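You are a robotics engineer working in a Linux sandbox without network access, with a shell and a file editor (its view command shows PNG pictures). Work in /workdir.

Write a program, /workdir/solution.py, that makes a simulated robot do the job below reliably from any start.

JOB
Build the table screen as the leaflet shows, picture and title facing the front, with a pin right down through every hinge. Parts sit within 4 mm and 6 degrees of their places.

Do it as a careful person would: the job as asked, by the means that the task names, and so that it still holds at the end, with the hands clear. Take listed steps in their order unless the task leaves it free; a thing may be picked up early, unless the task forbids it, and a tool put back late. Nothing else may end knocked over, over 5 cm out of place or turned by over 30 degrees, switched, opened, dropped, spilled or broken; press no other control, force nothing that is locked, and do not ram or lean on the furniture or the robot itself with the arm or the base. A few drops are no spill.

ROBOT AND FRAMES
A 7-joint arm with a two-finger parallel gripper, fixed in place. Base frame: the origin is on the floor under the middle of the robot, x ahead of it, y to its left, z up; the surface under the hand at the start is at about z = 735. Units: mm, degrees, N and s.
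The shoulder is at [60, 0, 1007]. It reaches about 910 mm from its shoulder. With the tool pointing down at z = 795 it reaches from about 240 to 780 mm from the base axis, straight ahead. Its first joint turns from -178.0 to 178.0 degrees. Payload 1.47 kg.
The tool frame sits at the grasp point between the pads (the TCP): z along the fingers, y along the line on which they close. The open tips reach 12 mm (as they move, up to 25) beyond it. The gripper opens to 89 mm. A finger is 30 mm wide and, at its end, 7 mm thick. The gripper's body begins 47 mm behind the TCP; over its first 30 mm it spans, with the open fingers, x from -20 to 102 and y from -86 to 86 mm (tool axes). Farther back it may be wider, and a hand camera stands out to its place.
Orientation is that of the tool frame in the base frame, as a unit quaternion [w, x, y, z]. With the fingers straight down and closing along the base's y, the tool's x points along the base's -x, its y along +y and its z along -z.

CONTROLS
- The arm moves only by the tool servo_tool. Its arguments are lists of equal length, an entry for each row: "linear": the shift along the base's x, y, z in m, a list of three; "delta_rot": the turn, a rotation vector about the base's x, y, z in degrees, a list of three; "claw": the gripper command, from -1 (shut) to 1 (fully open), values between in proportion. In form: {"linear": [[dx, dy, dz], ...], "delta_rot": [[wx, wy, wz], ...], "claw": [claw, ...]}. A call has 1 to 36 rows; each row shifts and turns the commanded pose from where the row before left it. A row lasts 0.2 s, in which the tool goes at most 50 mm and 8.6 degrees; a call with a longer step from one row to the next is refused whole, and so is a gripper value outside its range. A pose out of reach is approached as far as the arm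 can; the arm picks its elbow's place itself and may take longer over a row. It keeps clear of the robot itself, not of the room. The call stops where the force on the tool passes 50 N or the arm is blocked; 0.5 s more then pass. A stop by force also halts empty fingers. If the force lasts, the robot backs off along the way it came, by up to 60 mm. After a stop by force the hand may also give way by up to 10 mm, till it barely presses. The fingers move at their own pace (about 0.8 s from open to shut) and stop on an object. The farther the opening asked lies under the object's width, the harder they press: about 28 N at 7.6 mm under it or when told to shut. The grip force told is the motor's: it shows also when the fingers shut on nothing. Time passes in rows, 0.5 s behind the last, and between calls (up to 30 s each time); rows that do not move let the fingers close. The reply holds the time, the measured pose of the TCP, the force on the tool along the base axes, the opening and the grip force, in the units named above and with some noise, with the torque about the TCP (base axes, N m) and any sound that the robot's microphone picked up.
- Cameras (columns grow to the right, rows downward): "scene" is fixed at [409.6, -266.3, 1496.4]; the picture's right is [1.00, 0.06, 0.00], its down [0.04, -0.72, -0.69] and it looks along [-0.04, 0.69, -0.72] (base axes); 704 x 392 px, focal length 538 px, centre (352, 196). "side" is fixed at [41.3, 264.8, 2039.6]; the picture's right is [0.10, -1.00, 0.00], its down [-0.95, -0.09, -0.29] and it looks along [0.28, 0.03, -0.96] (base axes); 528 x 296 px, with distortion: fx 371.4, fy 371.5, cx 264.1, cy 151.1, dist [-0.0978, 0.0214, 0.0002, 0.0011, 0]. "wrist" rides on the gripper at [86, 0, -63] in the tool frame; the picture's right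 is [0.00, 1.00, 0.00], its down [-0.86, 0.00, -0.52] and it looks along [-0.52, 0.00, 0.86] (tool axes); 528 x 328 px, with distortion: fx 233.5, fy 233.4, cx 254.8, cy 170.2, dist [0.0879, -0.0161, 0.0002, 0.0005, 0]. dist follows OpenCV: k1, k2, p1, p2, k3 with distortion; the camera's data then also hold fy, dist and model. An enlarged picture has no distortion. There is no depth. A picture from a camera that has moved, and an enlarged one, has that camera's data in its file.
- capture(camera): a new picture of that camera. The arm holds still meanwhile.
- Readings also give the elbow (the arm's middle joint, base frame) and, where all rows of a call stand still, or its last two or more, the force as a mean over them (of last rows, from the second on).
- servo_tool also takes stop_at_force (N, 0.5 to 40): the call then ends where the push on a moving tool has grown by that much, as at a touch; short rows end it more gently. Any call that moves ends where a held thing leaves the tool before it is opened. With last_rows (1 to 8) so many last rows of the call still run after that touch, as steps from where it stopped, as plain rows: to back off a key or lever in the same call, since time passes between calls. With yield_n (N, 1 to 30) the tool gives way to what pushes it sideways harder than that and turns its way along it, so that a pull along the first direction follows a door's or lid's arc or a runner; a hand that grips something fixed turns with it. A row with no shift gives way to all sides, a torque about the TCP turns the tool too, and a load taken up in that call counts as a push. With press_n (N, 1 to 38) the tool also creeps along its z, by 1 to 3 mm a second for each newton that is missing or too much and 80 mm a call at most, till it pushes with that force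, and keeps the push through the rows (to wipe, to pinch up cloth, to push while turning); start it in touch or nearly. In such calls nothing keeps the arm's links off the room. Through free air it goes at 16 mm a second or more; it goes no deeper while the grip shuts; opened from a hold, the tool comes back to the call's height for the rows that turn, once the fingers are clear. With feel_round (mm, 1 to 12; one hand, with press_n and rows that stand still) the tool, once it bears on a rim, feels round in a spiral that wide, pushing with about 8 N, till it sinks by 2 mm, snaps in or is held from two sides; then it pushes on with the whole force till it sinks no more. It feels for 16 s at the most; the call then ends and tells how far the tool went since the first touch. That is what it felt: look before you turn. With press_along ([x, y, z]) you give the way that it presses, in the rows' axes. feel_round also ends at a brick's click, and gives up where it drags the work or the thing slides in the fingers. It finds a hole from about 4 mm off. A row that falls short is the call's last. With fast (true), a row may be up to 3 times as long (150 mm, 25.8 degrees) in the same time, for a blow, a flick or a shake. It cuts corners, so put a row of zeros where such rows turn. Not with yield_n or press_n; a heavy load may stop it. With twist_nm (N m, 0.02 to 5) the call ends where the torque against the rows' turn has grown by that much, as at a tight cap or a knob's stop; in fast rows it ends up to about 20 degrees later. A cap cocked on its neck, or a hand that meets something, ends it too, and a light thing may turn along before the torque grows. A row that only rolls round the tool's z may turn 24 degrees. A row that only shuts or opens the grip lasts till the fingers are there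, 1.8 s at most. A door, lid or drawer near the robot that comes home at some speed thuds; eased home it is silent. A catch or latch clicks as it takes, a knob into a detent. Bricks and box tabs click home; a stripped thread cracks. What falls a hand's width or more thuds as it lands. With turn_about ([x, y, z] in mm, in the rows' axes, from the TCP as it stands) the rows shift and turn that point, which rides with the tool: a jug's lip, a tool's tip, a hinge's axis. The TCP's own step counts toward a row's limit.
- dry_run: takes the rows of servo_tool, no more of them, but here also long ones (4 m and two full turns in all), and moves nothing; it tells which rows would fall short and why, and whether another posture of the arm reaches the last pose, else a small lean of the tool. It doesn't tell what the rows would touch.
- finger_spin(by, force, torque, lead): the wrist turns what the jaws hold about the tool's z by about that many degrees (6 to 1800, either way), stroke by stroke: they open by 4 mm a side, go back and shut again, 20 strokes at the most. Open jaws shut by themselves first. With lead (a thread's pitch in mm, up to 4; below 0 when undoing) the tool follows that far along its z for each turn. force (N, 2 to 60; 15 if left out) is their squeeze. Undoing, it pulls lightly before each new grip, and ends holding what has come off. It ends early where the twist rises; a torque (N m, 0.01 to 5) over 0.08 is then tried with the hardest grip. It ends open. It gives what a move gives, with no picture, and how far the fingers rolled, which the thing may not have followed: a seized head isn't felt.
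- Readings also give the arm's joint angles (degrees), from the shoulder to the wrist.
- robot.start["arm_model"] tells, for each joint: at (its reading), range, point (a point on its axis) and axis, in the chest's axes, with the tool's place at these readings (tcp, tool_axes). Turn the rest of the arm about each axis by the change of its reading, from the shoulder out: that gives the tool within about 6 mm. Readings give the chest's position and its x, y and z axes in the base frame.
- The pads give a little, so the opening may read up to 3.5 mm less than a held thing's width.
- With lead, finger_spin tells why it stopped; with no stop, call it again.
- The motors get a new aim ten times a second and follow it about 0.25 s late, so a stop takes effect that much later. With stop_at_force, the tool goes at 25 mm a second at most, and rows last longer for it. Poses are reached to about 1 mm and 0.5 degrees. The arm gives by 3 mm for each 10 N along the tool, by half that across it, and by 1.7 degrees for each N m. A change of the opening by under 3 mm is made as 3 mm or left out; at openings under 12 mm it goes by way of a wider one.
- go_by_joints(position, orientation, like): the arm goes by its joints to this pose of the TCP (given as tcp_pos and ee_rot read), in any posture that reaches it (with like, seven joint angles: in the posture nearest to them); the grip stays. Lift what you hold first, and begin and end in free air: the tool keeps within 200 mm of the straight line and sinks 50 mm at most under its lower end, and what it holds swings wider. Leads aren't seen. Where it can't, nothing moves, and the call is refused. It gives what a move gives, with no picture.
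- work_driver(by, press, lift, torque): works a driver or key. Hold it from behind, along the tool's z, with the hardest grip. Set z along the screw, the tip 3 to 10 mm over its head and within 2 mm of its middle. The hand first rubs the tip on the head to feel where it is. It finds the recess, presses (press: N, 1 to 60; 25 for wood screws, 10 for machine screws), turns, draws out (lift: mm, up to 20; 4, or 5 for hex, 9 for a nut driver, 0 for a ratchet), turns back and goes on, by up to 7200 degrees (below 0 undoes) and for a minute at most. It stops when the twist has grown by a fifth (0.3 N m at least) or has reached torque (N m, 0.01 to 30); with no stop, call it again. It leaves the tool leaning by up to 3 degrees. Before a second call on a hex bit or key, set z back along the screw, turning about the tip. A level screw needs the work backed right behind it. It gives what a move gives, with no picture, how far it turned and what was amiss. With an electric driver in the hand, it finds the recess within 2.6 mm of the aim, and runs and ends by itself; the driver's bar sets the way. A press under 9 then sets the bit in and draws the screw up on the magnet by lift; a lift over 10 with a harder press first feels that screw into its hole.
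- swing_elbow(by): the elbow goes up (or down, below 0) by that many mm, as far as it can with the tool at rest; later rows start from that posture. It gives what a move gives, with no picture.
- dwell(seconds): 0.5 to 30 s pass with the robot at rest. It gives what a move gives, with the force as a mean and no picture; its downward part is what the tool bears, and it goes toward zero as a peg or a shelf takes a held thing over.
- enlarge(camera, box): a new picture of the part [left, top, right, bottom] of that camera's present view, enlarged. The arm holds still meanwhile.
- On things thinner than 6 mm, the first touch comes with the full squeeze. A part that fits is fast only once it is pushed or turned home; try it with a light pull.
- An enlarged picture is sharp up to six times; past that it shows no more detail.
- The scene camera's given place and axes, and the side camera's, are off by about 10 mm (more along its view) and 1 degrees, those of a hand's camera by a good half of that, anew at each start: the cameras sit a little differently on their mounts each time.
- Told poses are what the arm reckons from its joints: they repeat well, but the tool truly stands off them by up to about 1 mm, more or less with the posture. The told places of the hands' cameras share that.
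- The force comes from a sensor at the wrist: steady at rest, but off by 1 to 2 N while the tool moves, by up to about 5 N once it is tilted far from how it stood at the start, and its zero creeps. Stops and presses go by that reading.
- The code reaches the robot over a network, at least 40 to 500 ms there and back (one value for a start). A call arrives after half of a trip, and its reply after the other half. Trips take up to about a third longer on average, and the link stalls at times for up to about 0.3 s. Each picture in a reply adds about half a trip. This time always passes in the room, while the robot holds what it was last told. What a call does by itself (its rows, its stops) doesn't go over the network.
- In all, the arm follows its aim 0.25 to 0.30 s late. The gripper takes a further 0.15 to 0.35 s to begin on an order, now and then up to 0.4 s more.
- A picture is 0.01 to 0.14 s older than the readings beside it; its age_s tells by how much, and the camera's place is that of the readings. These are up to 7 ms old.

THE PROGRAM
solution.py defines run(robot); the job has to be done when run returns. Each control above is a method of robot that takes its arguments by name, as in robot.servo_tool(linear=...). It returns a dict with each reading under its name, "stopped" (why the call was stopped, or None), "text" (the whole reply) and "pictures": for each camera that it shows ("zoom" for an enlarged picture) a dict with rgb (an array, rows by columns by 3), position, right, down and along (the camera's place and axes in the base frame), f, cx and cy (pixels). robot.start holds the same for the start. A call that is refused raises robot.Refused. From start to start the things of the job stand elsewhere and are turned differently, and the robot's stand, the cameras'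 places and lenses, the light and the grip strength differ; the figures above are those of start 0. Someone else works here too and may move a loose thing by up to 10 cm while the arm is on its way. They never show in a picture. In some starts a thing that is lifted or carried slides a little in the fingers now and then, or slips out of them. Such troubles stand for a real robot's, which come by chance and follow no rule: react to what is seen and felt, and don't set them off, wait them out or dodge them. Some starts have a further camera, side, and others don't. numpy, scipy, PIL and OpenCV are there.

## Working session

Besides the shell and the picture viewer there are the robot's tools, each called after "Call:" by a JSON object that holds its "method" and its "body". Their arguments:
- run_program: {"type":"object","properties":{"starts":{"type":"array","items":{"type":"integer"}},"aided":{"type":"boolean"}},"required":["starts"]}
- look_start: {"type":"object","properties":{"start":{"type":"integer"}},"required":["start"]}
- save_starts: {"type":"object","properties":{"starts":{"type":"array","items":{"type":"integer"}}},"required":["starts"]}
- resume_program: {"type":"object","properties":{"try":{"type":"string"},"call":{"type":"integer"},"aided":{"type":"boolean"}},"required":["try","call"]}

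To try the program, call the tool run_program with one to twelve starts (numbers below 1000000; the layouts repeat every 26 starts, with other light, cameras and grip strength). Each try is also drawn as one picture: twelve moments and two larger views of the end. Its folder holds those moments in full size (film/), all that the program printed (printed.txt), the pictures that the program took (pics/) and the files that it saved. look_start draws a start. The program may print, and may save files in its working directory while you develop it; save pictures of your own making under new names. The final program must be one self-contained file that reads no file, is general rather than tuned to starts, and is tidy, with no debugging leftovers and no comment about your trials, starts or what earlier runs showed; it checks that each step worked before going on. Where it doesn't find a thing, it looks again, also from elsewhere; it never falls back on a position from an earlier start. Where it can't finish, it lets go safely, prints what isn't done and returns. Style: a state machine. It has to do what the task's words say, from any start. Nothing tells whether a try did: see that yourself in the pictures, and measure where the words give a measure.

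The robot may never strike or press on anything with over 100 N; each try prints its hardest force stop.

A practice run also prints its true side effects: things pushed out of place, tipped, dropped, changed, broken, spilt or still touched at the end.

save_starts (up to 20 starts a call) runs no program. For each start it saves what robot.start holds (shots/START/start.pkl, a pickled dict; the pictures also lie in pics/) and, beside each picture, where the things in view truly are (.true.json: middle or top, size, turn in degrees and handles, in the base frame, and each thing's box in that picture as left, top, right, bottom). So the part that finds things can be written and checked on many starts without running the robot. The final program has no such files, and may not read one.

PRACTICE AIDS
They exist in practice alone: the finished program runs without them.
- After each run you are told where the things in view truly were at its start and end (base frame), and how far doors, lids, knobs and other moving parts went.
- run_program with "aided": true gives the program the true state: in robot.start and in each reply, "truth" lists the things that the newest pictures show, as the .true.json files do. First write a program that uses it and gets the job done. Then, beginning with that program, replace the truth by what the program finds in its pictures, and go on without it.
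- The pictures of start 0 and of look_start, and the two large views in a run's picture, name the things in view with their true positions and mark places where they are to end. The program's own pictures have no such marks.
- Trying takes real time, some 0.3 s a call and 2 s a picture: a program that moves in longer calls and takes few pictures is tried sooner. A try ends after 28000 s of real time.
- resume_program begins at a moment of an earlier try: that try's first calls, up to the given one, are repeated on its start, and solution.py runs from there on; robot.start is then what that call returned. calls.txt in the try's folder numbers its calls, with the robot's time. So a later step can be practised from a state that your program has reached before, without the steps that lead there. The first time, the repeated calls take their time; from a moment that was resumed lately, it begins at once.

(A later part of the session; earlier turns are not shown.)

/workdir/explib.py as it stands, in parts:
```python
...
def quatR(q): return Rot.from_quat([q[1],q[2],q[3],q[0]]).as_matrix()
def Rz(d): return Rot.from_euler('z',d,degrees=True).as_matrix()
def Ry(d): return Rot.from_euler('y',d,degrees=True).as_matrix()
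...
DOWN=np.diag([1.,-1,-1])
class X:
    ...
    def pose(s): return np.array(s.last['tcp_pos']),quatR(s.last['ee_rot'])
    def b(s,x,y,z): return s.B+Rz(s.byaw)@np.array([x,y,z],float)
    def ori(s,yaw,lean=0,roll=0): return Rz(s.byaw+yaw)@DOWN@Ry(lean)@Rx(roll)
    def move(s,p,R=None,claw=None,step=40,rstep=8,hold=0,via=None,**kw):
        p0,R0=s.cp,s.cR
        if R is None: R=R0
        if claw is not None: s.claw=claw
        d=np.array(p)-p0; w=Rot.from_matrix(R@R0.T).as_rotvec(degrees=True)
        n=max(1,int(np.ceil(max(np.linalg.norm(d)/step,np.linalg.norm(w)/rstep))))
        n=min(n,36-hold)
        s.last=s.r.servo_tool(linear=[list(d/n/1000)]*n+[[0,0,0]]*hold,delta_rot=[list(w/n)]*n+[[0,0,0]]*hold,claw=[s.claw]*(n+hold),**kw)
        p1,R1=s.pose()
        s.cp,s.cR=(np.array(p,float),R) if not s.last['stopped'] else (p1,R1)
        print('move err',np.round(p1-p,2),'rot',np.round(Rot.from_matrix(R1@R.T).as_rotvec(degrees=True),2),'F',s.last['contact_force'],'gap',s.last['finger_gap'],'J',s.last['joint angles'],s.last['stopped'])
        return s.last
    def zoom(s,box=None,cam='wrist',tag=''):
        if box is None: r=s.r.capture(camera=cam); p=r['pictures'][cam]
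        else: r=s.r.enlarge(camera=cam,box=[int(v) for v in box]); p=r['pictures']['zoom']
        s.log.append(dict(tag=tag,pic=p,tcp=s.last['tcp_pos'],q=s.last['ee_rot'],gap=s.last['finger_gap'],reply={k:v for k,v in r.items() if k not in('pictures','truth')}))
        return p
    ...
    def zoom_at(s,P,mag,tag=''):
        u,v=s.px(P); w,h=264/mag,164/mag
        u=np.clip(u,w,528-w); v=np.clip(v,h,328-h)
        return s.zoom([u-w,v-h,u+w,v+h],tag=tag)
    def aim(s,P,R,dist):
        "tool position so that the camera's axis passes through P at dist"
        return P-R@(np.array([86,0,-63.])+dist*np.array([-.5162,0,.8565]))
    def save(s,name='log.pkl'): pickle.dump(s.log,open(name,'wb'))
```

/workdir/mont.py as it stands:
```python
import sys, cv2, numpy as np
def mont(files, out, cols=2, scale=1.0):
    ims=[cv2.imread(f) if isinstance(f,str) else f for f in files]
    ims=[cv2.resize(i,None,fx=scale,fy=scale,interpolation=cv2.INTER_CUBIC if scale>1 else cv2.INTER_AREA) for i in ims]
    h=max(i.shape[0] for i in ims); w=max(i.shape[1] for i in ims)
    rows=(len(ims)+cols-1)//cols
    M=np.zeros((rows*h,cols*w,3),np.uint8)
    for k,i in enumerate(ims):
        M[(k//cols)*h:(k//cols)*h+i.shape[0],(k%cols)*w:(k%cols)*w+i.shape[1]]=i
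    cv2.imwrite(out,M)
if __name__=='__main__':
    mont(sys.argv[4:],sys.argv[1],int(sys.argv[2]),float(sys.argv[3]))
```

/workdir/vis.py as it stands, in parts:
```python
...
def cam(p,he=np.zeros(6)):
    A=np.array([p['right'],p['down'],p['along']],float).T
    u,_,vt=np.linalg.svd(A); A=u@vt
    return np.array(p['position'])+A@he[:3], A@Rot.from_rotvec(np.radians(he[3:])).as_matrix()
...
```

View /workdir/tmp/a.png

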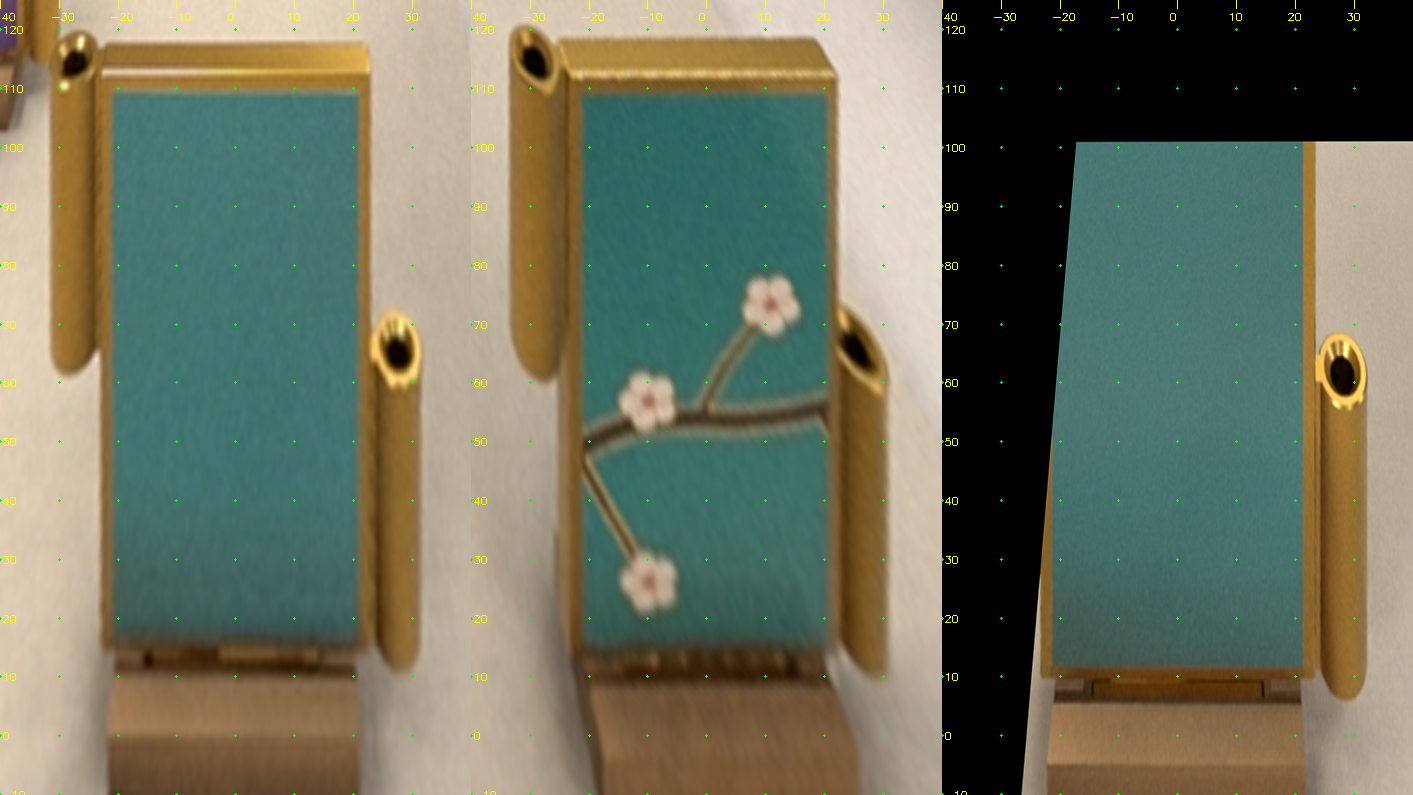

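View /workdir/tmp/b.png

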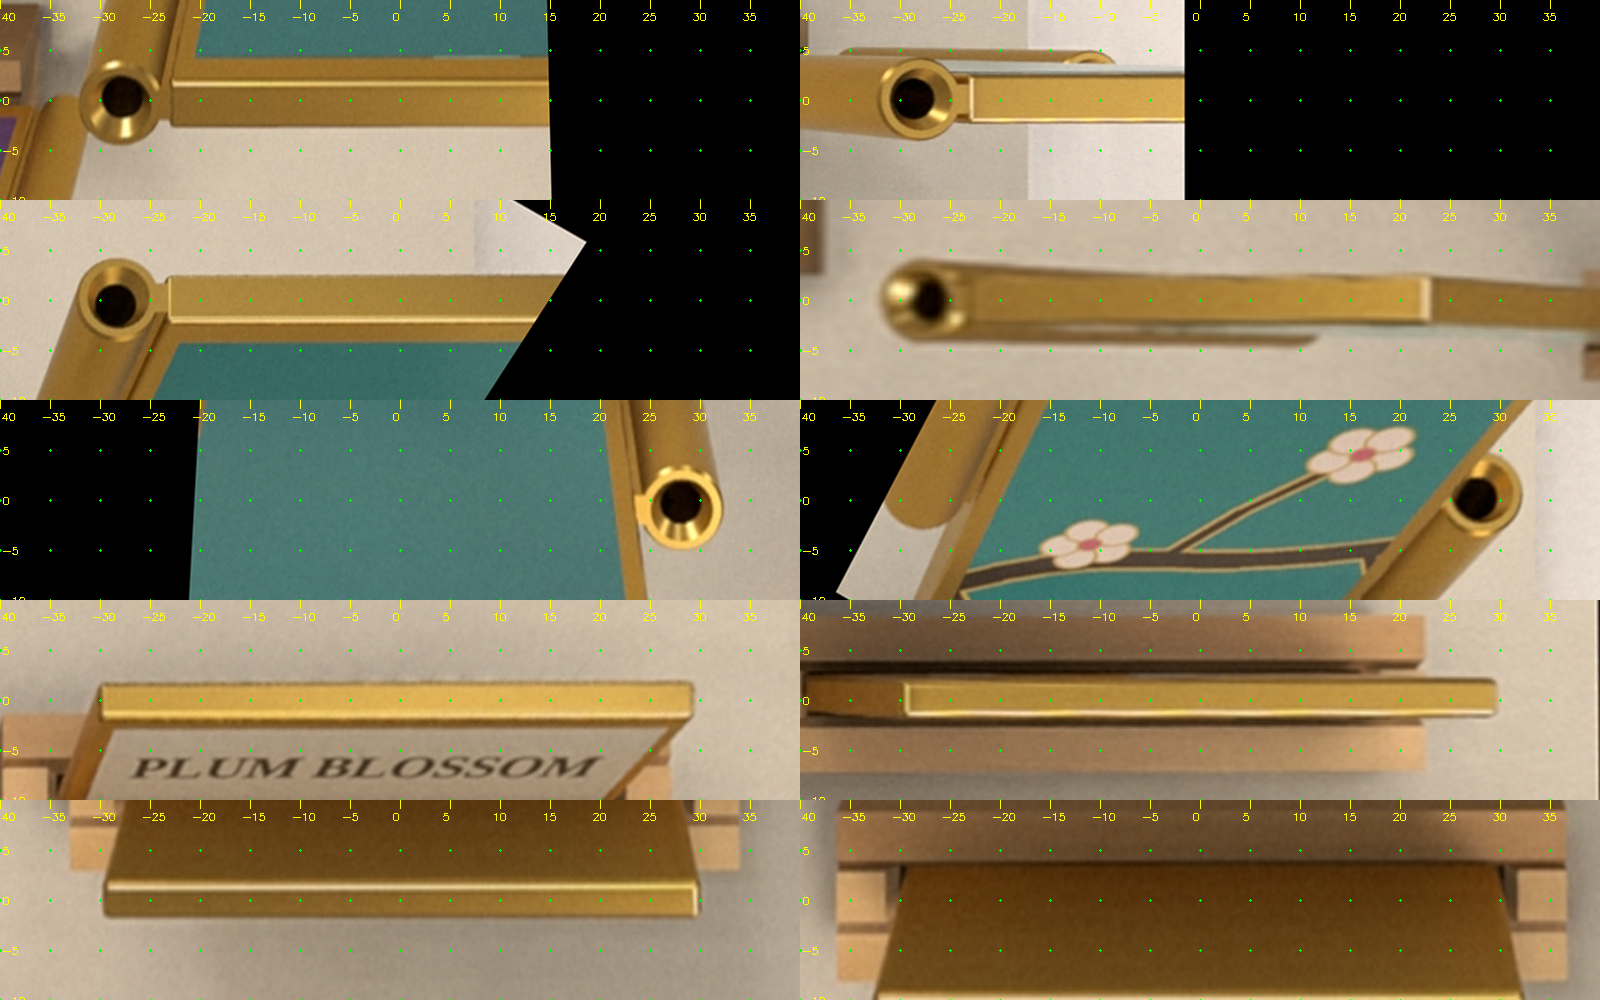

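```bash
cd /workdir && cat >> explib.py <<'EOF'
    def fine(s,p,R=None,tol=0.25,n=3):
        if R is None: R=s.cR
        p=np.array(p,float)
        for k in range(n):
            p1,R1=s.pose(); d=p-p1; w=Rot.from_matrix(R@R1.T).as_rotvec(degrees=True)
            if np.linalg.norm(d)<tol and np.linalg.norm(w)<0.15: break
            s.last=s.r.servo_tool(linear=[list(d/1000),[0,0,0],[0,0,0]],delta_rot=[list(w),[0,0,0],[0,0,0]],claw=[s.claw]*3)
            p1,R1=s.pose(); print('   fine',np.round(p1-p,2),np.round(Rot.from_matrix(R1@R.T).as_rotvec(degrees=True),2))
        s.cp,s.cR=p,R
    def go(s,p,R,z=1000):
        s.move([s.cp[0],s.cp[1],z]); s.move([p[0],p[1],z],R); s.move(p,R,hold=2); s.fine(p,R)
    def gap(s,g,hold=2):
        s.claw=g/44.4-1
        s.last=s.r.servo_tool(linear=[[0,0,0]]*hold,delta_rot=[[0,0,0]]*hold,claw=[s.claw]*hold)
        print('gap',g,s.last['finger_gap'],s.last['gripper_force'],s.last['contact_force'],s.last['moment'],s.last['t'])
    def down(s,d,f,step=2):
        r=s.move(s.cp+[0,0,-d],step=step,stop_at_force=f); print('  down',r['tcp_pos'],r['contact_force'],r['moment'],r['t'],r['text'].split('\n')[0:2]); return r
    def tool(s,v):
        p,R=s.pose(); return p+R@np.array(v,float)
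EOF
cat > e3.py <<'EOF'
def run(robot):
    x=X(robot); x.B=np.array([450.3,377,747.])
    R=x.ori(-180)
    x.go(x.b(-20,-50,140),R)
    for i in range(3): print(robot.dwell(seconds=0.5)['tcp_pos'])
    for g in (0,15,30,60,75):
        x.gap(g); x.move(x.b(-20,-30,75)); x.move(x.b(100,-30,75)); x.move(x.b(100,-30,32),hold=2); x.down(25,4,1); x.move(x.b(100,-30,140)) if g==75 else x.move(x.b(100,-30,75))
        if g==30: break
    x.move(x.b(100,-30,140))
    def leaf(px,py,i,yaw):
        R=x.ori(yaw); x.gap(30)
        x.go(x.b(px,py,150),R); x.move(x.b(px,py,115),hold=2); x.fine(x.b(px,py,115))
        x.gap(0); x.zoom_at(x.tool([20,0,50]),2.5,'grasp')
        x.move(x.cp+[0,0,30],step=10,hold=2); x.zoom_at(x.tool([20,0,50]),2.5,'lifted')
        a=25 if i%2 else -25; R=x.ori(yaw+a); S=x.b((i-2.5)*50.75,67,17+115)
        x.go(S+[0,0,65],R,1020); x.zoom_at(x.tool([20,0,50]),2.5,'carried'); x.move(S+[0,0,18],hold=2); x.fine(S+[0,0,18]); x.zoom_at(x.tool([20,0,110]),6,'over')
        x.down(22,6,1); x.zoom_at(x.tool([20,0,110]),6,'in')
        x.gap(25); x.move(x.cp+[0,0,50]); x.zoom_at(x.tool([20,0,100]),2.5,'left')
    leaf(255,-95,0,-360)
    leaf(-330,-10,1,-180)
    R=x.ori(-180); x.gap(30)
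    x.go(x.b(12,-118,130),R); x.zoom_at(x.b(12,-118,88),4,'pin'); x.move(x.b(12,-118,109),hold=2); x.fine(x.b(12,-118,109)); x.gap(0)
    x.move(x.cp+[0,0,90],step=15,hold=2); x.zoom_at(x.tool([0,0,65]),4,'pinheld')
    H=x.b(-101.5,55.2,129+109-3)
    x.go(H+[0,0,-24],R,1020); x.zoom_at(x.tool([0,0,100]),6,'pinover')
    x.down(45,6,2);x.down(45,6,2); x.zoom_at(x.tool([0,0,30]),3,'pinin')
    x.gap(30); x.move(x.cp+[0,0,50]); x.zoom_at(x.tool([0,0,70]),3,'pinleft')
    x.save()
EOF
cat explib.py e3.py > solution.py
```

```text
(no output)
```

Call:
{"method": "run_program", "body": {"starts": [0], "aided": true}}

```text
start 0: the program crashed; ended at 90 s after 65 calls; force stops 0; side effects: none; picture: runs/006_start0/film.png
truly, at the start (base frame, mm): purple screen leaf middle [563.0, 130.0, 803.0], turned -45.0 degrees; blue screen leaf middle [210.0, 603.0, 803.0], turned -45.0 degrees; teal screen leaf middle [680.0, 133.0, 803.0], turned -45.0 degrees; green screen leaf middle [334.0, 607.0, 803.0], turned -45.0 degrees; orange screen leaf middle [206.0, 486.0, 803.0], turned -45.0 degrees; red screen leaf middle [677.0, 263.0, 803.0], turned -45.0 degrees; hinge pin middle [268.0, 392.0, 797.0], turned -45.0 degrees; hinge pin middle [295.0, 366.0, 797.0], turned -45.0 degrees; hinge pin middle [322.0, 339.0, 797.0], turned -45.0 degrees; hinge pin middle [349.0, 312.0, 797.0], turned -45.0 degrees; hinge pin middle [375.0, 285.0, 797.0], turned -45.0 degrees; title plate middle [461.0, 211.0, 759.0], turned -45.0 degrees; screen board middle [450.0, 377.0, 782.0], turned -45.0 degrees; slate plinth middle [489.0, 416.0, 762.0], turned -45.0 degrees; screen leaflet middle [665.0, 590.0, 868.0], turned -50.0 degrees
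truly, at the end (base frame, mm): purple screen leaf middle [441.0, 413.0, 775.0], turned 179.0 degrees; blue screen leaf middle [210.0, 603.0, 803.0], turned -45.0 degrees; teal screen leaf middle [680.0, 133.0, 803.0], turned -45.0 degrees; green screen leaf middle [334.0, 607.0, 803.0], turned -45.0 degrees; orange screen leaf middle [206.0, 486.0, 803.0], turned -45.0 degrees; red screen leaf middle [677.0, 263.0, 803.0], turned -45.0 degrees; hinge pin middle [268.0, 392.0, 797.0], turned -45.0 degrees; hinge pin middle [295.0, 366.0, 797.0], turned -45.0 degrees; hinge pin middle [322.0, 339.0, 797.0], turned -45.0 degrees; hinge pin middle [349.0, 312.0, 797.0], turned -45.0 degrees; hinge pin middle [375.0, 285.0, 797.0], turned -45.0 degrees; title plate middle [461.0, 211.0, 759.0], turned -45.0 degrees; slate plinth middle [489.0, 416.0, 762.0], turned -45.0 degrees; screen board middle [450.0, 377.0, 782.0], turned -45.0 degrees; screen leaflet middle [665.0, 590.0, 868.0], turned -50.0 degrees
 [0.3, 0.2, -1.2] gap 4.8 J [60.6, 32.7, -6.1, 83.8, 3.7, 63.4, 124.2] None
   fine [0.34 0.21 0.7 ] [0.   0.   0.36]
   fine [ 0.44  0.11 -0.6 ] [ 0.    0.   -0.21]
   fine [-0.46 -0.09  0.3 ] [0.   0.   0.36]
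move err [ 0.04  0.21 15.9 ] rot [0.   0.   0.36] F [-0.2, -0.1, 0.1] gap 4.8 J [60.4, 33.3, -5.9, 83.7, 3.7, 63.2, 123.5] stopped in row 12: the force on the tool changed by as much as was asked; the commanded pose now lies on the row's line, as far along as the tool got
  down [408.0, 514.3, 890.9] [-0.2, -0.1, 0.1] [-0.01, -0.01, 0.0] 79.0 ['t: 79.0', 'tcp_pos: [408.0, 514.3, 890.9]']
gap 25 24.9 0.0 [-0.1, -0.1, -0.1] [0.01, -0.03, -0.01] 80.5
move err [ 0.  -1.  -0.3] rot [0. 0. 0.] F [0.1, -0.1, -0.6] gap 24.9 J [60.2, 31.1, -6.0, 79.0, 3.3, 70.2, 123.7] None
gap 30 30.0 0.0 [-0.1, -0.3, 0.1] [0.04, -0.02, 0.0] 83.0
move err [-0.6 -0.5 -0.6] rot [0. 0. 0.] F [0.2, 0.2, 0.1] gap 30.0 J [60.0, 30.5, -5.9, 70.2, 3.1, 79.5, 124.0] None
move err [106.52 -49.17   0.  ] rot [ 3.900e-01 -3.000e-02  8.281e+01] F [-0.3, -0.2, 0.1] gap 30.0 J [106.5, 72.4, -106.4, 69.0, 78.9, 111.1, 175.1] None
move err [105.42 -48.27   0.3 ] rot [ 3.900e-01 -3.000e-02  8.281e+01] F [-0.1, 0.2, 0.0] gap 30.0 J [112.3, 81.1, -101.1, 81.2, 83.1, 102.2, 171.7] None
Traceback (most recent call last):
  File "solution.py", line 83, in run
    leaf(-330,-10,1,-180)
    ~~~~^^^^^^^^^^^^^^^^^
  File "solution.py", line 75, in leaf
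    x.go(x.b(px,py,150),R); x.move(x.b(px,py,115),hold=2); x.fine(x.b(px,py,115))
    ~~~~^^^^^^^^^^^^^^^^^^
  File "solution.py", line 55, in go
    s.move([s.cp[0],s.cp[1],z]); s.move([p[0],p[1],z],R); s.move(p,R,hold=2); s.fine(p,R)
                                                                              ~~~~~~^^^^^
  File "solution.py", line 51, in fine
    s.last=s.r.servo_tool(linear=[list(d/1000),[0,0,0],[0,0,0]],delta_rot=[list(w),[0,0,0],[0,0,0]],claw=[s.claw]*3)
           ~~~~~~~~~~~~~~^^^^^^^^^^^^^^^^^^^^^^^^^^^^^^^^^^^^^^^^^^^^^^^^^^^^^^^^^^^^^^^^^^^^^^^^^^^^^^^^^^^^^^^^^^^
Refused: row 1 steps farther than a row can; nothing moved
```

```bash
cd /workdir && sed -e 's/ J \[[^]]*\]//' runs/006_start0/printed.txt | cut -c1-150 | head -90; ls runs/006_start0/pics;  python3 mont.py tmp/a.png 3 1 runs/006_start0/pics/0*_zoom.png
```

```text
move err [0.4 0.1 0.7] rot [0. 0. 0.] F [-0.1, -0.1, 0.1] gap 88.7 None
move err [-0.3   0.01 -0.5 ] rot [-0.11  0.04  0.08] F [-0.5, 0.1, -0.3] gap 88.7 None
move err [-0.5   0.01  0.3 ] rot [-0.11  0.04  0.08] F [-0.2, 0.1, 0.3] gap 88.7 None
   fine [ 0.7  -0.19  0.1 ] [-0.11  0.04  0.08]
   fine [-0.4  -0.09 -0.8 ] [-0.11  0.04  0.08]
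   fine [0.4  0.11 0.4 ] [ 0.45  0.19 -0.43]
[401.2, 355.9, 887.4]
[401.2, 356.0, 887.4]
[401.2, 356.0, 887.4]
gap 0 0.0 23.0 [0.3, -0.3, -0.2] [0.04, 0.04, -0.01] 13.1
move err [ 0.06  0.27 -0.3 ] rot [ 0.34  0.23 -0.43] F [-0.2, -0.1, 0.1] gap 0.0 None
move err [-0.6   0.62  0.1 ] rot [ 0.49  0.29 -0.28] F [0.2, 0.5, 0.0] gap 0.0 None
move err [-0.2  -0.08  0.  ] rot [ 0.41  0.08 -0.39] F [-0.1, 0.1, 0.2] gap 0.0 None
move err [ 0.   -0.08 17.6 ] rot [ 0.3   0.12 -0.39] F [0.3, 0.3, -0.2] gap 0.0 stopped in row 11: the force on the tool changed by as much as was ask
  down [499.8, 285.0, 771.6] [0.3, 0.3, -0.2] [-0.05, 0.04, 0.0] 19.9 ['t: 19.9', 'tcp_pos: [499.8, 285.0, 771.6]']
move err [-0.3   0.02 -0.5 ] rot [ 0.11 -0.04 -0.15] F [0.0, 0.0, 0.0] gap 0.0 None
gap 15 14.8 0.1 [-0.1, -0.2, -0.1] [0.02, -0.02, -0.01] 22.3
move err [-0.44  0.07  0.  ] rot [ 0.11 -0.04 -0.15] F [-0.1, -0.5, 0.0] gap 14.8 None
move err [-0.6   0.92 -0.3 ] rot [0.15 0.06 0.11] F [-0.4, 0.1, 0.0] gap 14.8 None
move err [ 0.2   0.42 -0.3 ] rot [ 0.11 -0.04  0.11] F [-0.3, -0.2, 0.2] gap 14.8 None
move err [ 0.6   0.62 18.3 ] rot [ 0.11 -0.04  0.11] F [-0.3, -0.3, 0.3] gap 14.8 stopped in row 8: the force on the tool changed by as much as was as
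  down [500.4, 285.7, 772.3] [-0.3, -0.3, 0.3] [0.02, -0.03, 0.0] 28.8 ['t: 28.8', 'tcp_pos: [500.4, 285.7, 772.3]']
move err [-0.5  -0.88  0.6 ] rot [-0.    0.   -0.11] F [-0.1, 0.3, -0.4] gap 14.8 None
gap 30 30.0 0.0 [-0.2, 0.1, -0.1] [-0.02, -0.02, -0.01] 31.3
move err [ 0.06 -0.93  0.3 ] rot [-0.09 -0.21 -0.11] F [0.4, -0.3, 0.0] gap 30.0 None
move err [-1.2   0.22  0.2 ] rot [0. 0. 0.] F [-0.4, 0.4, 0.2] gap 30.0 None
move err [-1.2  -0.38 -0.1 ] rot [-0.04 -0.11 -0.  ] F [-0.5, -0.2, 0.3] gap 30.0 None
move err [-0.4  -0.18 18.  ] rot [-0.    0.   -0.11] F [-0.3, -0.4, 1.0] gap 30.0 stopped in row 11: the force on the tool changed by as much as was a
  down [499.4, 284.9, 772.0] [-0.3, -0.4, 1.0] [0.0, 0.01, 0.0] 38.2 ['t: 38.2', 'tcp_pos: [499.4, 284.9, 772.0]']
move err [-0.8  -0.48 -0.8 ] rot [-0.04 -0.11 -0.  ] F [-0.3, -0.3, -0.2] gap 30.0 None
move err [-0.9  -0.38 -0.7 ] rot [0. 0. 0.] F [0.3, -0.2, -0.4] gap 30.0 None
gap 30 30.0 0.0 [0.0, -0.3, -0.2] [0.03, -0.01, 0.01] 41.2
move err [-0.6  -0.58  0.3 ] rot [-0.04 -0.11  0.11] F [-0.2, -0.2, -0.2] gap 30.0 None
move err [ 0.86 -1.31  0.4 ] rot [0.19 0.17 0.23] F [-0.2, -0.3, -0.2] gap 30.0 None
move err [-0.14 -1.41  0.  ] rot [0.19 0.17 0.08] F [-0.1, -0.2, -0.2] gap 30.0 None
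   fine [0.76 0.79 0.1 ] [0.19 0.17 0.08]
   fine [-0.04 -0.51  0.1 ] [-0.32  0.13  0.08]
   fine [-0.04 -0.11  0.  ] [ 0.23 -0.34  0.08]
move err [-0.34 -0.31  0.2 ] rot [ 0.12 -0.3   0.08] F [-0.4, 0.1, 0.2] gap 30.0 None
   fine [-0.34  0.79  0.2 ] [ 0.19  0.17 -0.39]
   fine [ 0.76 -0.01  0.1 ] [-0.38  0.28  0.08]
   fine [-0.54 -0.11 -1.  ] [ 0.23 -0.34  0.08]
gap 0 4.8 26.6 [-0.4, -0.5, -0.2] [0.0, 0.0, -0.01] 59.5
move err [ 0.26 -0.11 -0.3 ] rot [ 0.23 -0.34  0.08] F [0.3, 0.1, -1.4] gap 4.8 None
move err [-0.54 -0.31 -0.5 ] rot [ 0.12 -0.3   0.23] F [0.1, 0.1, -1.6] gap 4.8 None
move err [-0.06  0.21 -0.6 ] rot [-0.14 -0.6  -0.05] F [-0.3, -0.3, -1.7] gap 4.8 None
move err [ 0.24 -0.29 -0.4 ] rot [-0.01 -0.41  0.11] F [0.0, -0.3, -1.3] gap 4.8 None
   fine [-0.66  0.11  0.1 ] [-0.09  0.07  0.11]
   fine [ 0.54  0.11 -0.4 ] [-0.09  0.07  0.11]
   fine [-0.36  0.01  0.  ] [-0.09  0.07  0.11]
move err [-0.36  0.11 -0.2 ] rot [ 0.28 -0.2  -0.46] F [0.3, 0.2, -1.2] gap 4.8 None
   fine [0.34 0.21 0.7 ] [0.   0.   0.36]
   fine [ 0.44  0.11 -0.6 ] [ 0.    0.   -0.21]
   fine [-0.46 -0.09  0.3 ] [0.   0.   0.36]
move err [ 0.04  0.21 15.9 ] rot [0.   0.   0.36] F [-0.2, -0.1, 0.1] gap 4.8 stopped in row 12: the force on the tool changed by as much as was asked
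  down [408.0, 514.3, 890.9] [-0.2, -0.1, 0.1] [-0.01, -0.01, 0.0] 79.0 ['t: 79.0', 'tcp_pos: [408.0, 514.3, 890.9]']
gap 25 24.9 0.0 [-0.1, -0.1, -0.1] [0.01, -0.03, -0.01] 80.5
move err [ 0.  -1.  -0.3] rot [0. 0. 0.] F [0.1, -0.1, -0.6] gap 24.9 None
gap 30 30.0 0.0 [-0.1, -0.3, 0.1] [0.04, -0.02, 0.0] 83.0
move err [-0.6 -0.5 -0.6] rot [0. 0. 0.] F [0.2, 0.2, 0.1] gap 30.0 None
move err [106.52 -49.17   0.  ] rot [ 3.900e-01 -3.000e-02  8.281e+01] F [-0.3, -0.2, 0.1] gap 30.0 None
move err [105.42 -48.27   0.3 ] rot [ 3.900e-01 -3.000e-02  8.281e+01] F [-0.1, 0.2, 0.0] gap 30.0 None
Traceback (most recent call last):
  File "solution.py", line 83, in run
    leaf(-330,-10,1,-180)
    ~~~~^^^^^^^^^^^^^^^^^
  File "solution.py", line 75, in leaf
    x.go(x.b(px,py,150),R); x.move(x.b(px,py,115),hold=2); x.fine(x.b(px,py,115))
    ~~~~^^^^^^^^^^^^^^^^^^
  File "solution.py", line 55, in go
    s.move([s.cp[0],s.cp[1],z]); s.move([p[0],p[1],z],R); s.move(p,R,hold=2); s.fine(p,R)
                                                                              ~~~~~~^^^^^
  File "solution.py", line 51, in fine
    s.last=s.r.servo_tool(linear=[list(d/1000),[0,0,0],[0,0,0]],delta_rot=[list(w),[0,0,0],[0,0,0]],claw=[s.claw]*3)
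           ~~~~~~~~~~~~~~^^^^^^^^^^^^^^^^^^^^^^^^^^^^^^^^^^^^^^^^^^^^^^^^^^^^^^^^^^^^^^^^^^^^^^^^^^^^^^^^^^^^^^^^^^^
Refused: row 1 steps farther than a row can; nothing moved
000_scene.json
000_scene.png
000_side.json
000_side.png
000_wrist.json
000_wrist.png
051_zoom.json
051_zoom.png
053_zoom.json
053_zoom.png
062_zoom.json
062_zoom.png
068_zoom.json
068_zoom.png
070_zoom.json
070_zoom.png
074_zoom.json
074_zoom.png
```

View /workdir/tmp/a.png

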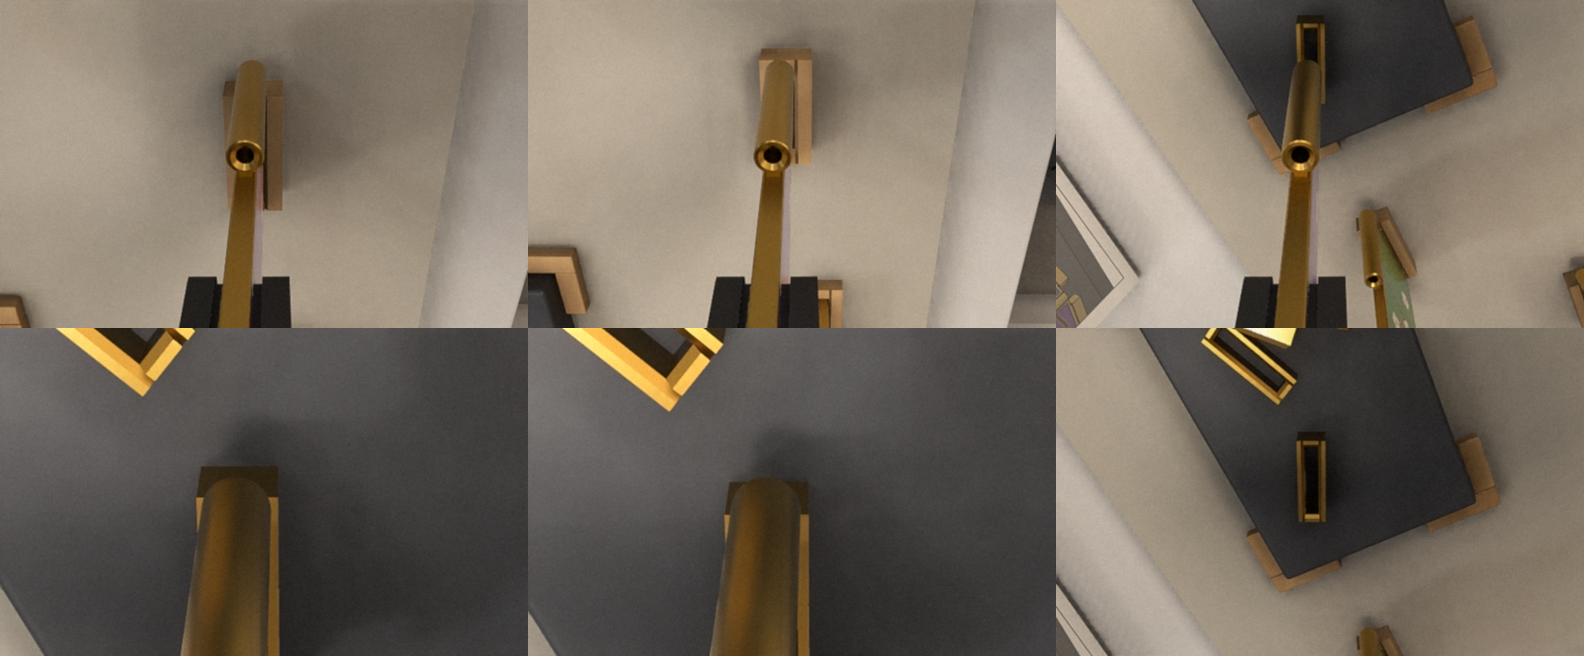

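```bash
cd /workdir && python3 - <<'EOF'
import pickle,json
from vis import *
from mont import mont
he,pose=pickle.load(open('tmp/he0.pkl','rb'))
L=pickle.load(open('runs/005_start0/log.pkl','rb'))
s,c=0.5175,np.sqrt(1-0.5175**2)
M=np.array([[0,1,0],[-c,0,-s],[-s,0,c]]).T
for l in L[:21:2]:
    p=l['pic']; _,A=cam(p); R=A@M.T
    print(np.round(p['position']-l['tcp']-R@[86.3,0,-62.8],2), np.round(Rot.from_matrix(R@quatR(l['q']).T).as_rotvec(degrees=True),2))
def load(f):
    p=json.load(open(f+'.json')); p['rgb']=cv2.imread(f+'.png')[:,:,::-1].copy(); return p
# knuckle bore in the tool frame
for n,uv in (('051',(244.5,155)),('053',(244.5,155)),('062',(244.5,155))):
    p=load(f'runs/006_start0/pics/{n}_zoom'); cc,A=cam(p,he); c0,A0=cam(p); R=A0@M.T; t=c0-R@[86.3,0,-62.8]
    d=A@[(uv[0]-p['cx'])/p['f'],(uv[1]-p['cy'])/p['f'],1]; o=R.T@(cc-t); d=R.T@d
    print(np.round(t,2),o+d*((115-61-o[2])/d[2]))
EOF
cat > e4.py <<'EOF'
def run(robot):
    x=X(robot); x.B=np.array([450.3,377,747.])
    x.move(x.cp,x.ori(-200)); 
    R=x.ori(-180); x.gap(30)
    px,py,i=-330,-10,1
    x.go(x.b(px,py,150),R,940); x.move(x.b(px,py,115),hold=2)
    x.gap(0); x.move(x.cp+[0,0,30],step=10,hold=2); x.zoom_at(x.tool([20,0,50]),2.5,'lifted')
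    a=25; R=x.ori(-180+a); S=x.b((i-2.5)*50.75,67,17+115)
    x.go(S+[0,0,65],R,1020)
    p=robot.start['pictures']['scene']; q=np.array([p['right'],p['down'],p['along']])@(x.cp+[0,0,-80]-p['position']); u=p['cx']+p['f']*q[0]/q[2]; v=p['cy']+p['f']*q[1]/q[2]
    x.zoom([u-58,v-32,u+58,v+32],cam='scene',tag='scene')
    for mode in ('stop6','stop15','press'):
      for off in ((0,0),(1,0),(-1,0),(0,1),(0,-1),(2,0),(-2,0),(0,2),(0,-2)):
        T=S+R@[off[0],off[1],0]
        x.move(T+[0,0,20]); x.move(T+[0,0,15.5],hold=2); e=R.T@(x.pose()[0]-S)
        if mode=='press':
            x.last=r=robot.servo_tool(linear=[[0,0,0]]*12,delta_rot=[[0,0,0]]*12,claw=[-1]*12,press_n=8); x.cp=np.array(r['tcp_pos'])
        else: r=x.move(x.cp+[0,0,-17],step=1,stop_at_force=int(mode[4:]))
        print('RES',mode,off,np.round(e[:2],1),'->',np.round(R.T@(x.pose()[0]-S),1),r['contact_force'],r['moment'],(r['stopped'] or '')[:60],r['t'])
        x.move(x.cp+[0,0,18],step=6); x.cp=x.pose()[0]
      x.zoom_at(x.tool([20,0,50]),2.5,mode)
    x.save()
EOF
cat explib.py e4.py > solution.py; sed -i "s/        print('move err'/        0 and print('move err'/" solution.py
```

```text
[0.06 0.46 0.15] [-0.02  0.08  0.03]
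[0.09 0.56 0.12] [-0.08  0.03  0.02]
[-0.13  0.31 -0.03] [-0.05  0.02 -0.02]
[-0.04  0.32 -0.13] [-0.04  0.02 -0.02]
[ 0.04  0.75 -0.44] [-0.12  0.08  0.02]
[ 0.23  0.9  -0.22] [0.04 0.04 0.04]
[ 0.34  0.78 -0.21] [0.05 0.04 0.02]
[ 0.01  0.57 -0.05] [0.03 0.06 0.03]
[0.1  0.62 0.12] [-0.   -0.    0.06]
[-0.12  0.54  0.02] [-0.    0.    0.05]
[-0.15  0.4  -0.3 ] [-0.07  0.07 -0.01]
[563.04 129.82 861.13] [23.19587731 -0.07270957 54.        ]
[563.22 130.01 891.35] [23.19587731 -0.07270957 54.        ]
[407.38 514.61 944.1 ] [23.19587731 -0.07270957 54.        ]
```

Call:
{"method": "run_program", "body": {"starts": [0], "aided": true}}

```text
start 0: the program ran to its end; ended at 209 s after 130 calls; force stops 0; side effects: sc blue is still touched; picture: runs/007_start0/film.png
truly, at the start (base frame, mm): purple screen leaf middle [563.0, 130.0, 803.0], turned -45.0 degrees; blue screen leaf middle [210.0, 603.0, 803.0], turned -45.0 degrees; teal screen leaf middle [680.0, 133.0, 803.0], turned -45.0 degrees; green screen leaf middle [334.0, 607.0, 803.0], turned -45.0 degrees; orange screen leaf middle [206.0, 486.0, 803.0], turned -45.0 degrees; red screen leaf middle [677.0, 263.0, 803.0], turned -45.0 degrees; hinge pin middle [268.0, 392.0, 797.0], turned -45.0 degrees; hinge pin middle [295.0, 366.0, 797.0], turned -45.0 degrees; hinge pin middle [322.0, 339.0, 797.0], turned -45.0 degrees; hinge pin middle [349.0, 312.0, 797.0], turned -45.0 degrees; hinge pin middle [375.0, 285.0, 797.0], turned -45.0 degrees; title plate middle [461.0, 211.0, 759.0], turned -45.0 degrees; screen board middle [450.0, 377.0, 782.0], turned -45.0 degrees; slate plinth middle [489.0, 416.0, 762.0], turned -45.0 degrees; screen leaflet middle [665.0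, 590.0, 868.0], turned -50.0 degrees
truly, at the end (base frame, mm): purple screen leaf middle [563.0, 130.0, 803.0], turned -45.0 degrees; blue screen leaf middle [444.0, 476.0, 833.0], turned -20.0 degrees; teal screen leaf middle [680.0, 133.0, 803.0], turned -45.0 degrees; green screen leaf middle [334.0, 607.0, 803.0], turned -45.0 degrees; orange screen leaf middle [207.0, 487.0, 803.0], turned -45.0 degrees; red screen leaf middle [677.0, 263.0, 803.0], turned -45.0 degrees; hinge pin middle [268.0, 392.0, 797.0], turned -45.0 degrees; hinge pin middle [295.0, 366.0, 797.0], turned -45.0 degrees; hinge pin middle [322.0, 339.0, 797.0], turned -45.0 degrees; hinge pin middle [349.0, 312.0, 797.0], turned -45.0 degrees; hinge pin middle [376.0, 285.0, 797.0], turned -45.0 degrees; title plate middle [461.0, 211.0, 759.0], turned -45.0 degrees; slate plinth middle [489.0, 416.0, 762.0], turned -45.0 degrees; screen board middle [450.0, 377.0, 782.0], turned -45.0 degrees; screen leaflet middle [665.0, 590.0, 868.0], turned -50.0 degrees
-0.7  0.6 -1.1] [-2.9, -0.3, 2.4] [-0.07, 0.15, -0.02]  46.3
RES stop6 (0, 1) [0.1 1.5] -> [-0.3  0.8 -0.8] [-0.9, -1.4, 3.7] [-0.13, 0.11, -0.03]  53.5
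RES stop6 (0, -1) [-0.5  0.3] -> [-0.1 -0.1 -1. ] [-0.7, -1.1, 3.0] [-0.03, 0.05, -0.02]  60.8
RES stop6 (2, 0) [1.9 0.8] -> [ 1.3  0.2 -1.2] [2.1, -1.1, 2.8] [-0.07, -0.19, -0.01]  68.0
RES stop6 (-2, 0) [-1.7  0.2] -> [-1.3 -0.2 -9.3] [-1.5, 0.1, -2.0] [0.08, 0.17, -0.01] stopped in row 11: the force on the tool changed by as much  74.0
RES stop6 (0, 2) [0.2 2.1] -> [  0.3   2.4 -12.9] [-0.1, -0.4, 0.3] [-0.03, -0.02, -0.01] stopped in row 8: the force on the tool changed by as much a 79.5
RES stop6 (0, -2) [ 0.1 -2.2] -> [-0.4 -1.7 -1.1] [-0.9, 0.8, 3.3] [0.2, -0.12, -0.01]  86.8
RES stop15 (0, 0) [ 0.1 -0.1] -> [ 0.   0.5 -1.2] [-0.5, -0.6, 1.8] [0.0, -0.01, 0.0]  94.2
RES stop15 (1, 0) [1.2 0.4] -> [ 0.5  1.  -0.8] [0.3, -2.3, 3.5] [-0.08, -0.01, 0.01]  101.4
RES stop15 (-1, 0) [-1.3  0. ] -> [-0.9  0.9 -1. ] [-1.9, -0.1, 3.2] [-0.08, 0.11, -0.02]  108.7
RES stop15 (0, 1) [-0.4  1.4] -> [-0.2  0.9 -1.1] [-1.1, -1.1, 3.3] [-0.13, -0.06, -0.01]  115.9
RES stop15 (0, -1) [ 0.3 -0.4] -> [ 0.1 -0.1 -1.1] [-1.2, -0.8, 3.0] [0.02, -0.06, 0.0]  123.1
RES stop15 (2, 0) [2.7 0.3] -> [ 1.6  0.5 -1.2] [1.9, -1.5, 2.6] [-0.11, -0.21, -0.01]  130.3
RES stop15 (-2, 0) [-2.2  0. ] -> [ -1.9   0.7 -12.7] [-0.7, -0.5, 0.1] [0.01, 0.01, -0.01] stopped in row 15: the force on the tool changed by as much  137.2
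RES stop15 (0, 2) [0.2 1.7] -> [ 0.2  1.9 -1.2] [-2.3, -1.6, 3.1] [-0.08, 0.16, -0.02]  144.4
RES stop15 (0, -2) [ 0.  -2.1] -> [ 0.  -1.5 -0.9] [-0.5, 1.4, 2.8] [0.16, 0.04, 0.0]  151.7
RES press (0, 0) [0.7 0.1] -> [ 0.4  0.9 -1. ] [-0.9, -1.3, 5.9] [-0.07, 0.13, 0.01]  158.0
RES press (1, 0) [1.2 0.3] -> [ 0.9  0.5 -1. ] [-0.6, -1.1, 6.6] [-0.09, 0.1, -0.01]  164.2
RES press (-1, 0) [-0.6  0.1] -> [-0.4  0.8 -0.8] [-2.4, -0.7, 6.7] [-0.07, 0.22, -0.01]  170.5
RES press (0, 1) [0.4 1.8] -> [-0.2  1.8 -0.6] [-2.1, -1.8, 7.2] [-0.25, 0.15, -0.01]  176.7
RES press (0, -1) [ 0. -1.] -> [-0.   0.1 -0.8] [-2.0, -0.3, 6.6] [-0.14, 0.05, 0.0]  182.9
RES press (2, 0) [2.4 0.1] -> [ 1.5  0.8 -0.8] [0.6, -2.1, 6.7] [-0.21, -0.04, 0.01]  189.2
RES press (-2, 0) [-2.9 -1. ] -> [ -3.    0.4 -12.5] [-2.0, -1.5, 7.2] [-0.17, 0.12, -0.03]  195.4
RES press (0, 2) [0.5 2.2] -> [  0.3   2.7 -12.8] [-0.4, -0.7, 6.2] [-0.07, 0.1, 0.01]  201.7
RES press (0, -2) [-0.5 -2. ] -> [-0.1 -0.8 -0.5] [-2.1, 0.2, 6.6] [0.19, 0.21, 0.01]  207.9
```

```bash
cd /workdir && cat > e5.py <<'EOF'
def run(robot):
    x=X(robot); x.B=np.array([450.3,377,747.])
    x.move(x.cp,x.ori(-200)); rng=np.random.default_rng(0)
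    P=x.b(0,55,30); R=x.ori(-180); p=x.aim(P,R,220); x.move(p,R)
    for k in range(14):
        x.move(p+rng.normal(size=3)*2,hold=0 if k%2 else 3); x.zoom_at(P,2.5,'rep')
        r=robot.dwell(seconds=1); x.log[-1]['after']=r['tcp_pos']; x.log[-1]['cmd']=x.cp
    def leaf(px,py,i,yaw):
        R=x.ori(yaw); x.gap(30)
        x.go(x.b(px,py,150),R); x.move(x.b(px,py,115),hold=2)
        x.gap(0)
        x.move(x.cp+[0,0,30],step=10,hold=2); x.zoom_at(x.tool([20,0,50]),2.5,'lifted')
        a=25 if i%2 else -25; R=x.ori(yaw+a); S=x.b((i-2.5)*50.75,67,17+115)
        x.go(S+[0,0,65],R,1020); x.zoom_at(x.tool([20,0,50]),2.5,'carried'); x.move(S+[0,0,18],hold=2); x.zoom_at(x.tool([20,0,80]),3,'over')
        x.down(22,8,1)
        x.gap(25); x.move(x.cp+[0,0,50]); x.zoom_at(x.tool([20,0,100]),2.5,'left')
    x.fine=lambda *a,**k:None
    leaf(250,-95,0,-180)
    leaf(-330,-10,1,-180)
    leaf(335,-10,2,-180)
    leaf(-245,80,3,-180)
    for j in (0,1,2):
        R=x.ori(-180); x.gap(30); px=12-38*j
        x.go(x.b(px,-118,130),R); x.zoom_at(x.b(px,-118,88),4,'pin'); x.move(x.b(px,-118,109),hold=2); x.gap(0)
        x.move(x.cp+[0,0,90],step=15,hold=2); x.zoom_at(x.tool([0,0,65]),4,'pinheld')
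        H=x.b(-101.5+50.75*j,55.2 if j%2==0 else 78.8,129+109-3)
        x.go(H+[0,0,8],R,1020); x.zoom_at(x.tool([0,0,100]),6,'pinover')
        x.down(46,8,2);x.down(46,8,2); x.zoom_at(x.tool([0,0,30]),3,'pinin')
        x.gap(30); x.move(x.cp+[0,0,50]); x.zoom_at(x.tool([0,0,70]),3,'pinleft')
    x.gap(76); R=x.ori(-90,0); R=Rz(-45-90)@DOWN@Ry(-15); print('tool z',R[:,2], 'x',R[:,0])
    x.move([x.cp[0],x.cp[1],1000]); x.move(x.b(125,-110,250),R); print(x.last['joint angles'],x.last['stopped'],x.pose()[0]-x.cp)
    x.zoom(cam='scene',tag='scene')
    x.move(x.b(0,22,200),R); print(x.last['joint angles'],x.last['stopped'],x.pose()[0]-x.cp)
    x.zoom(cam='scene',tag='scene')
    x.save()
EOF
cat explib.py e5.py > solution.py; sed -i "s/        print('move err'/        0 and print('move err'/" solution.py
```

```text
(no output)
```

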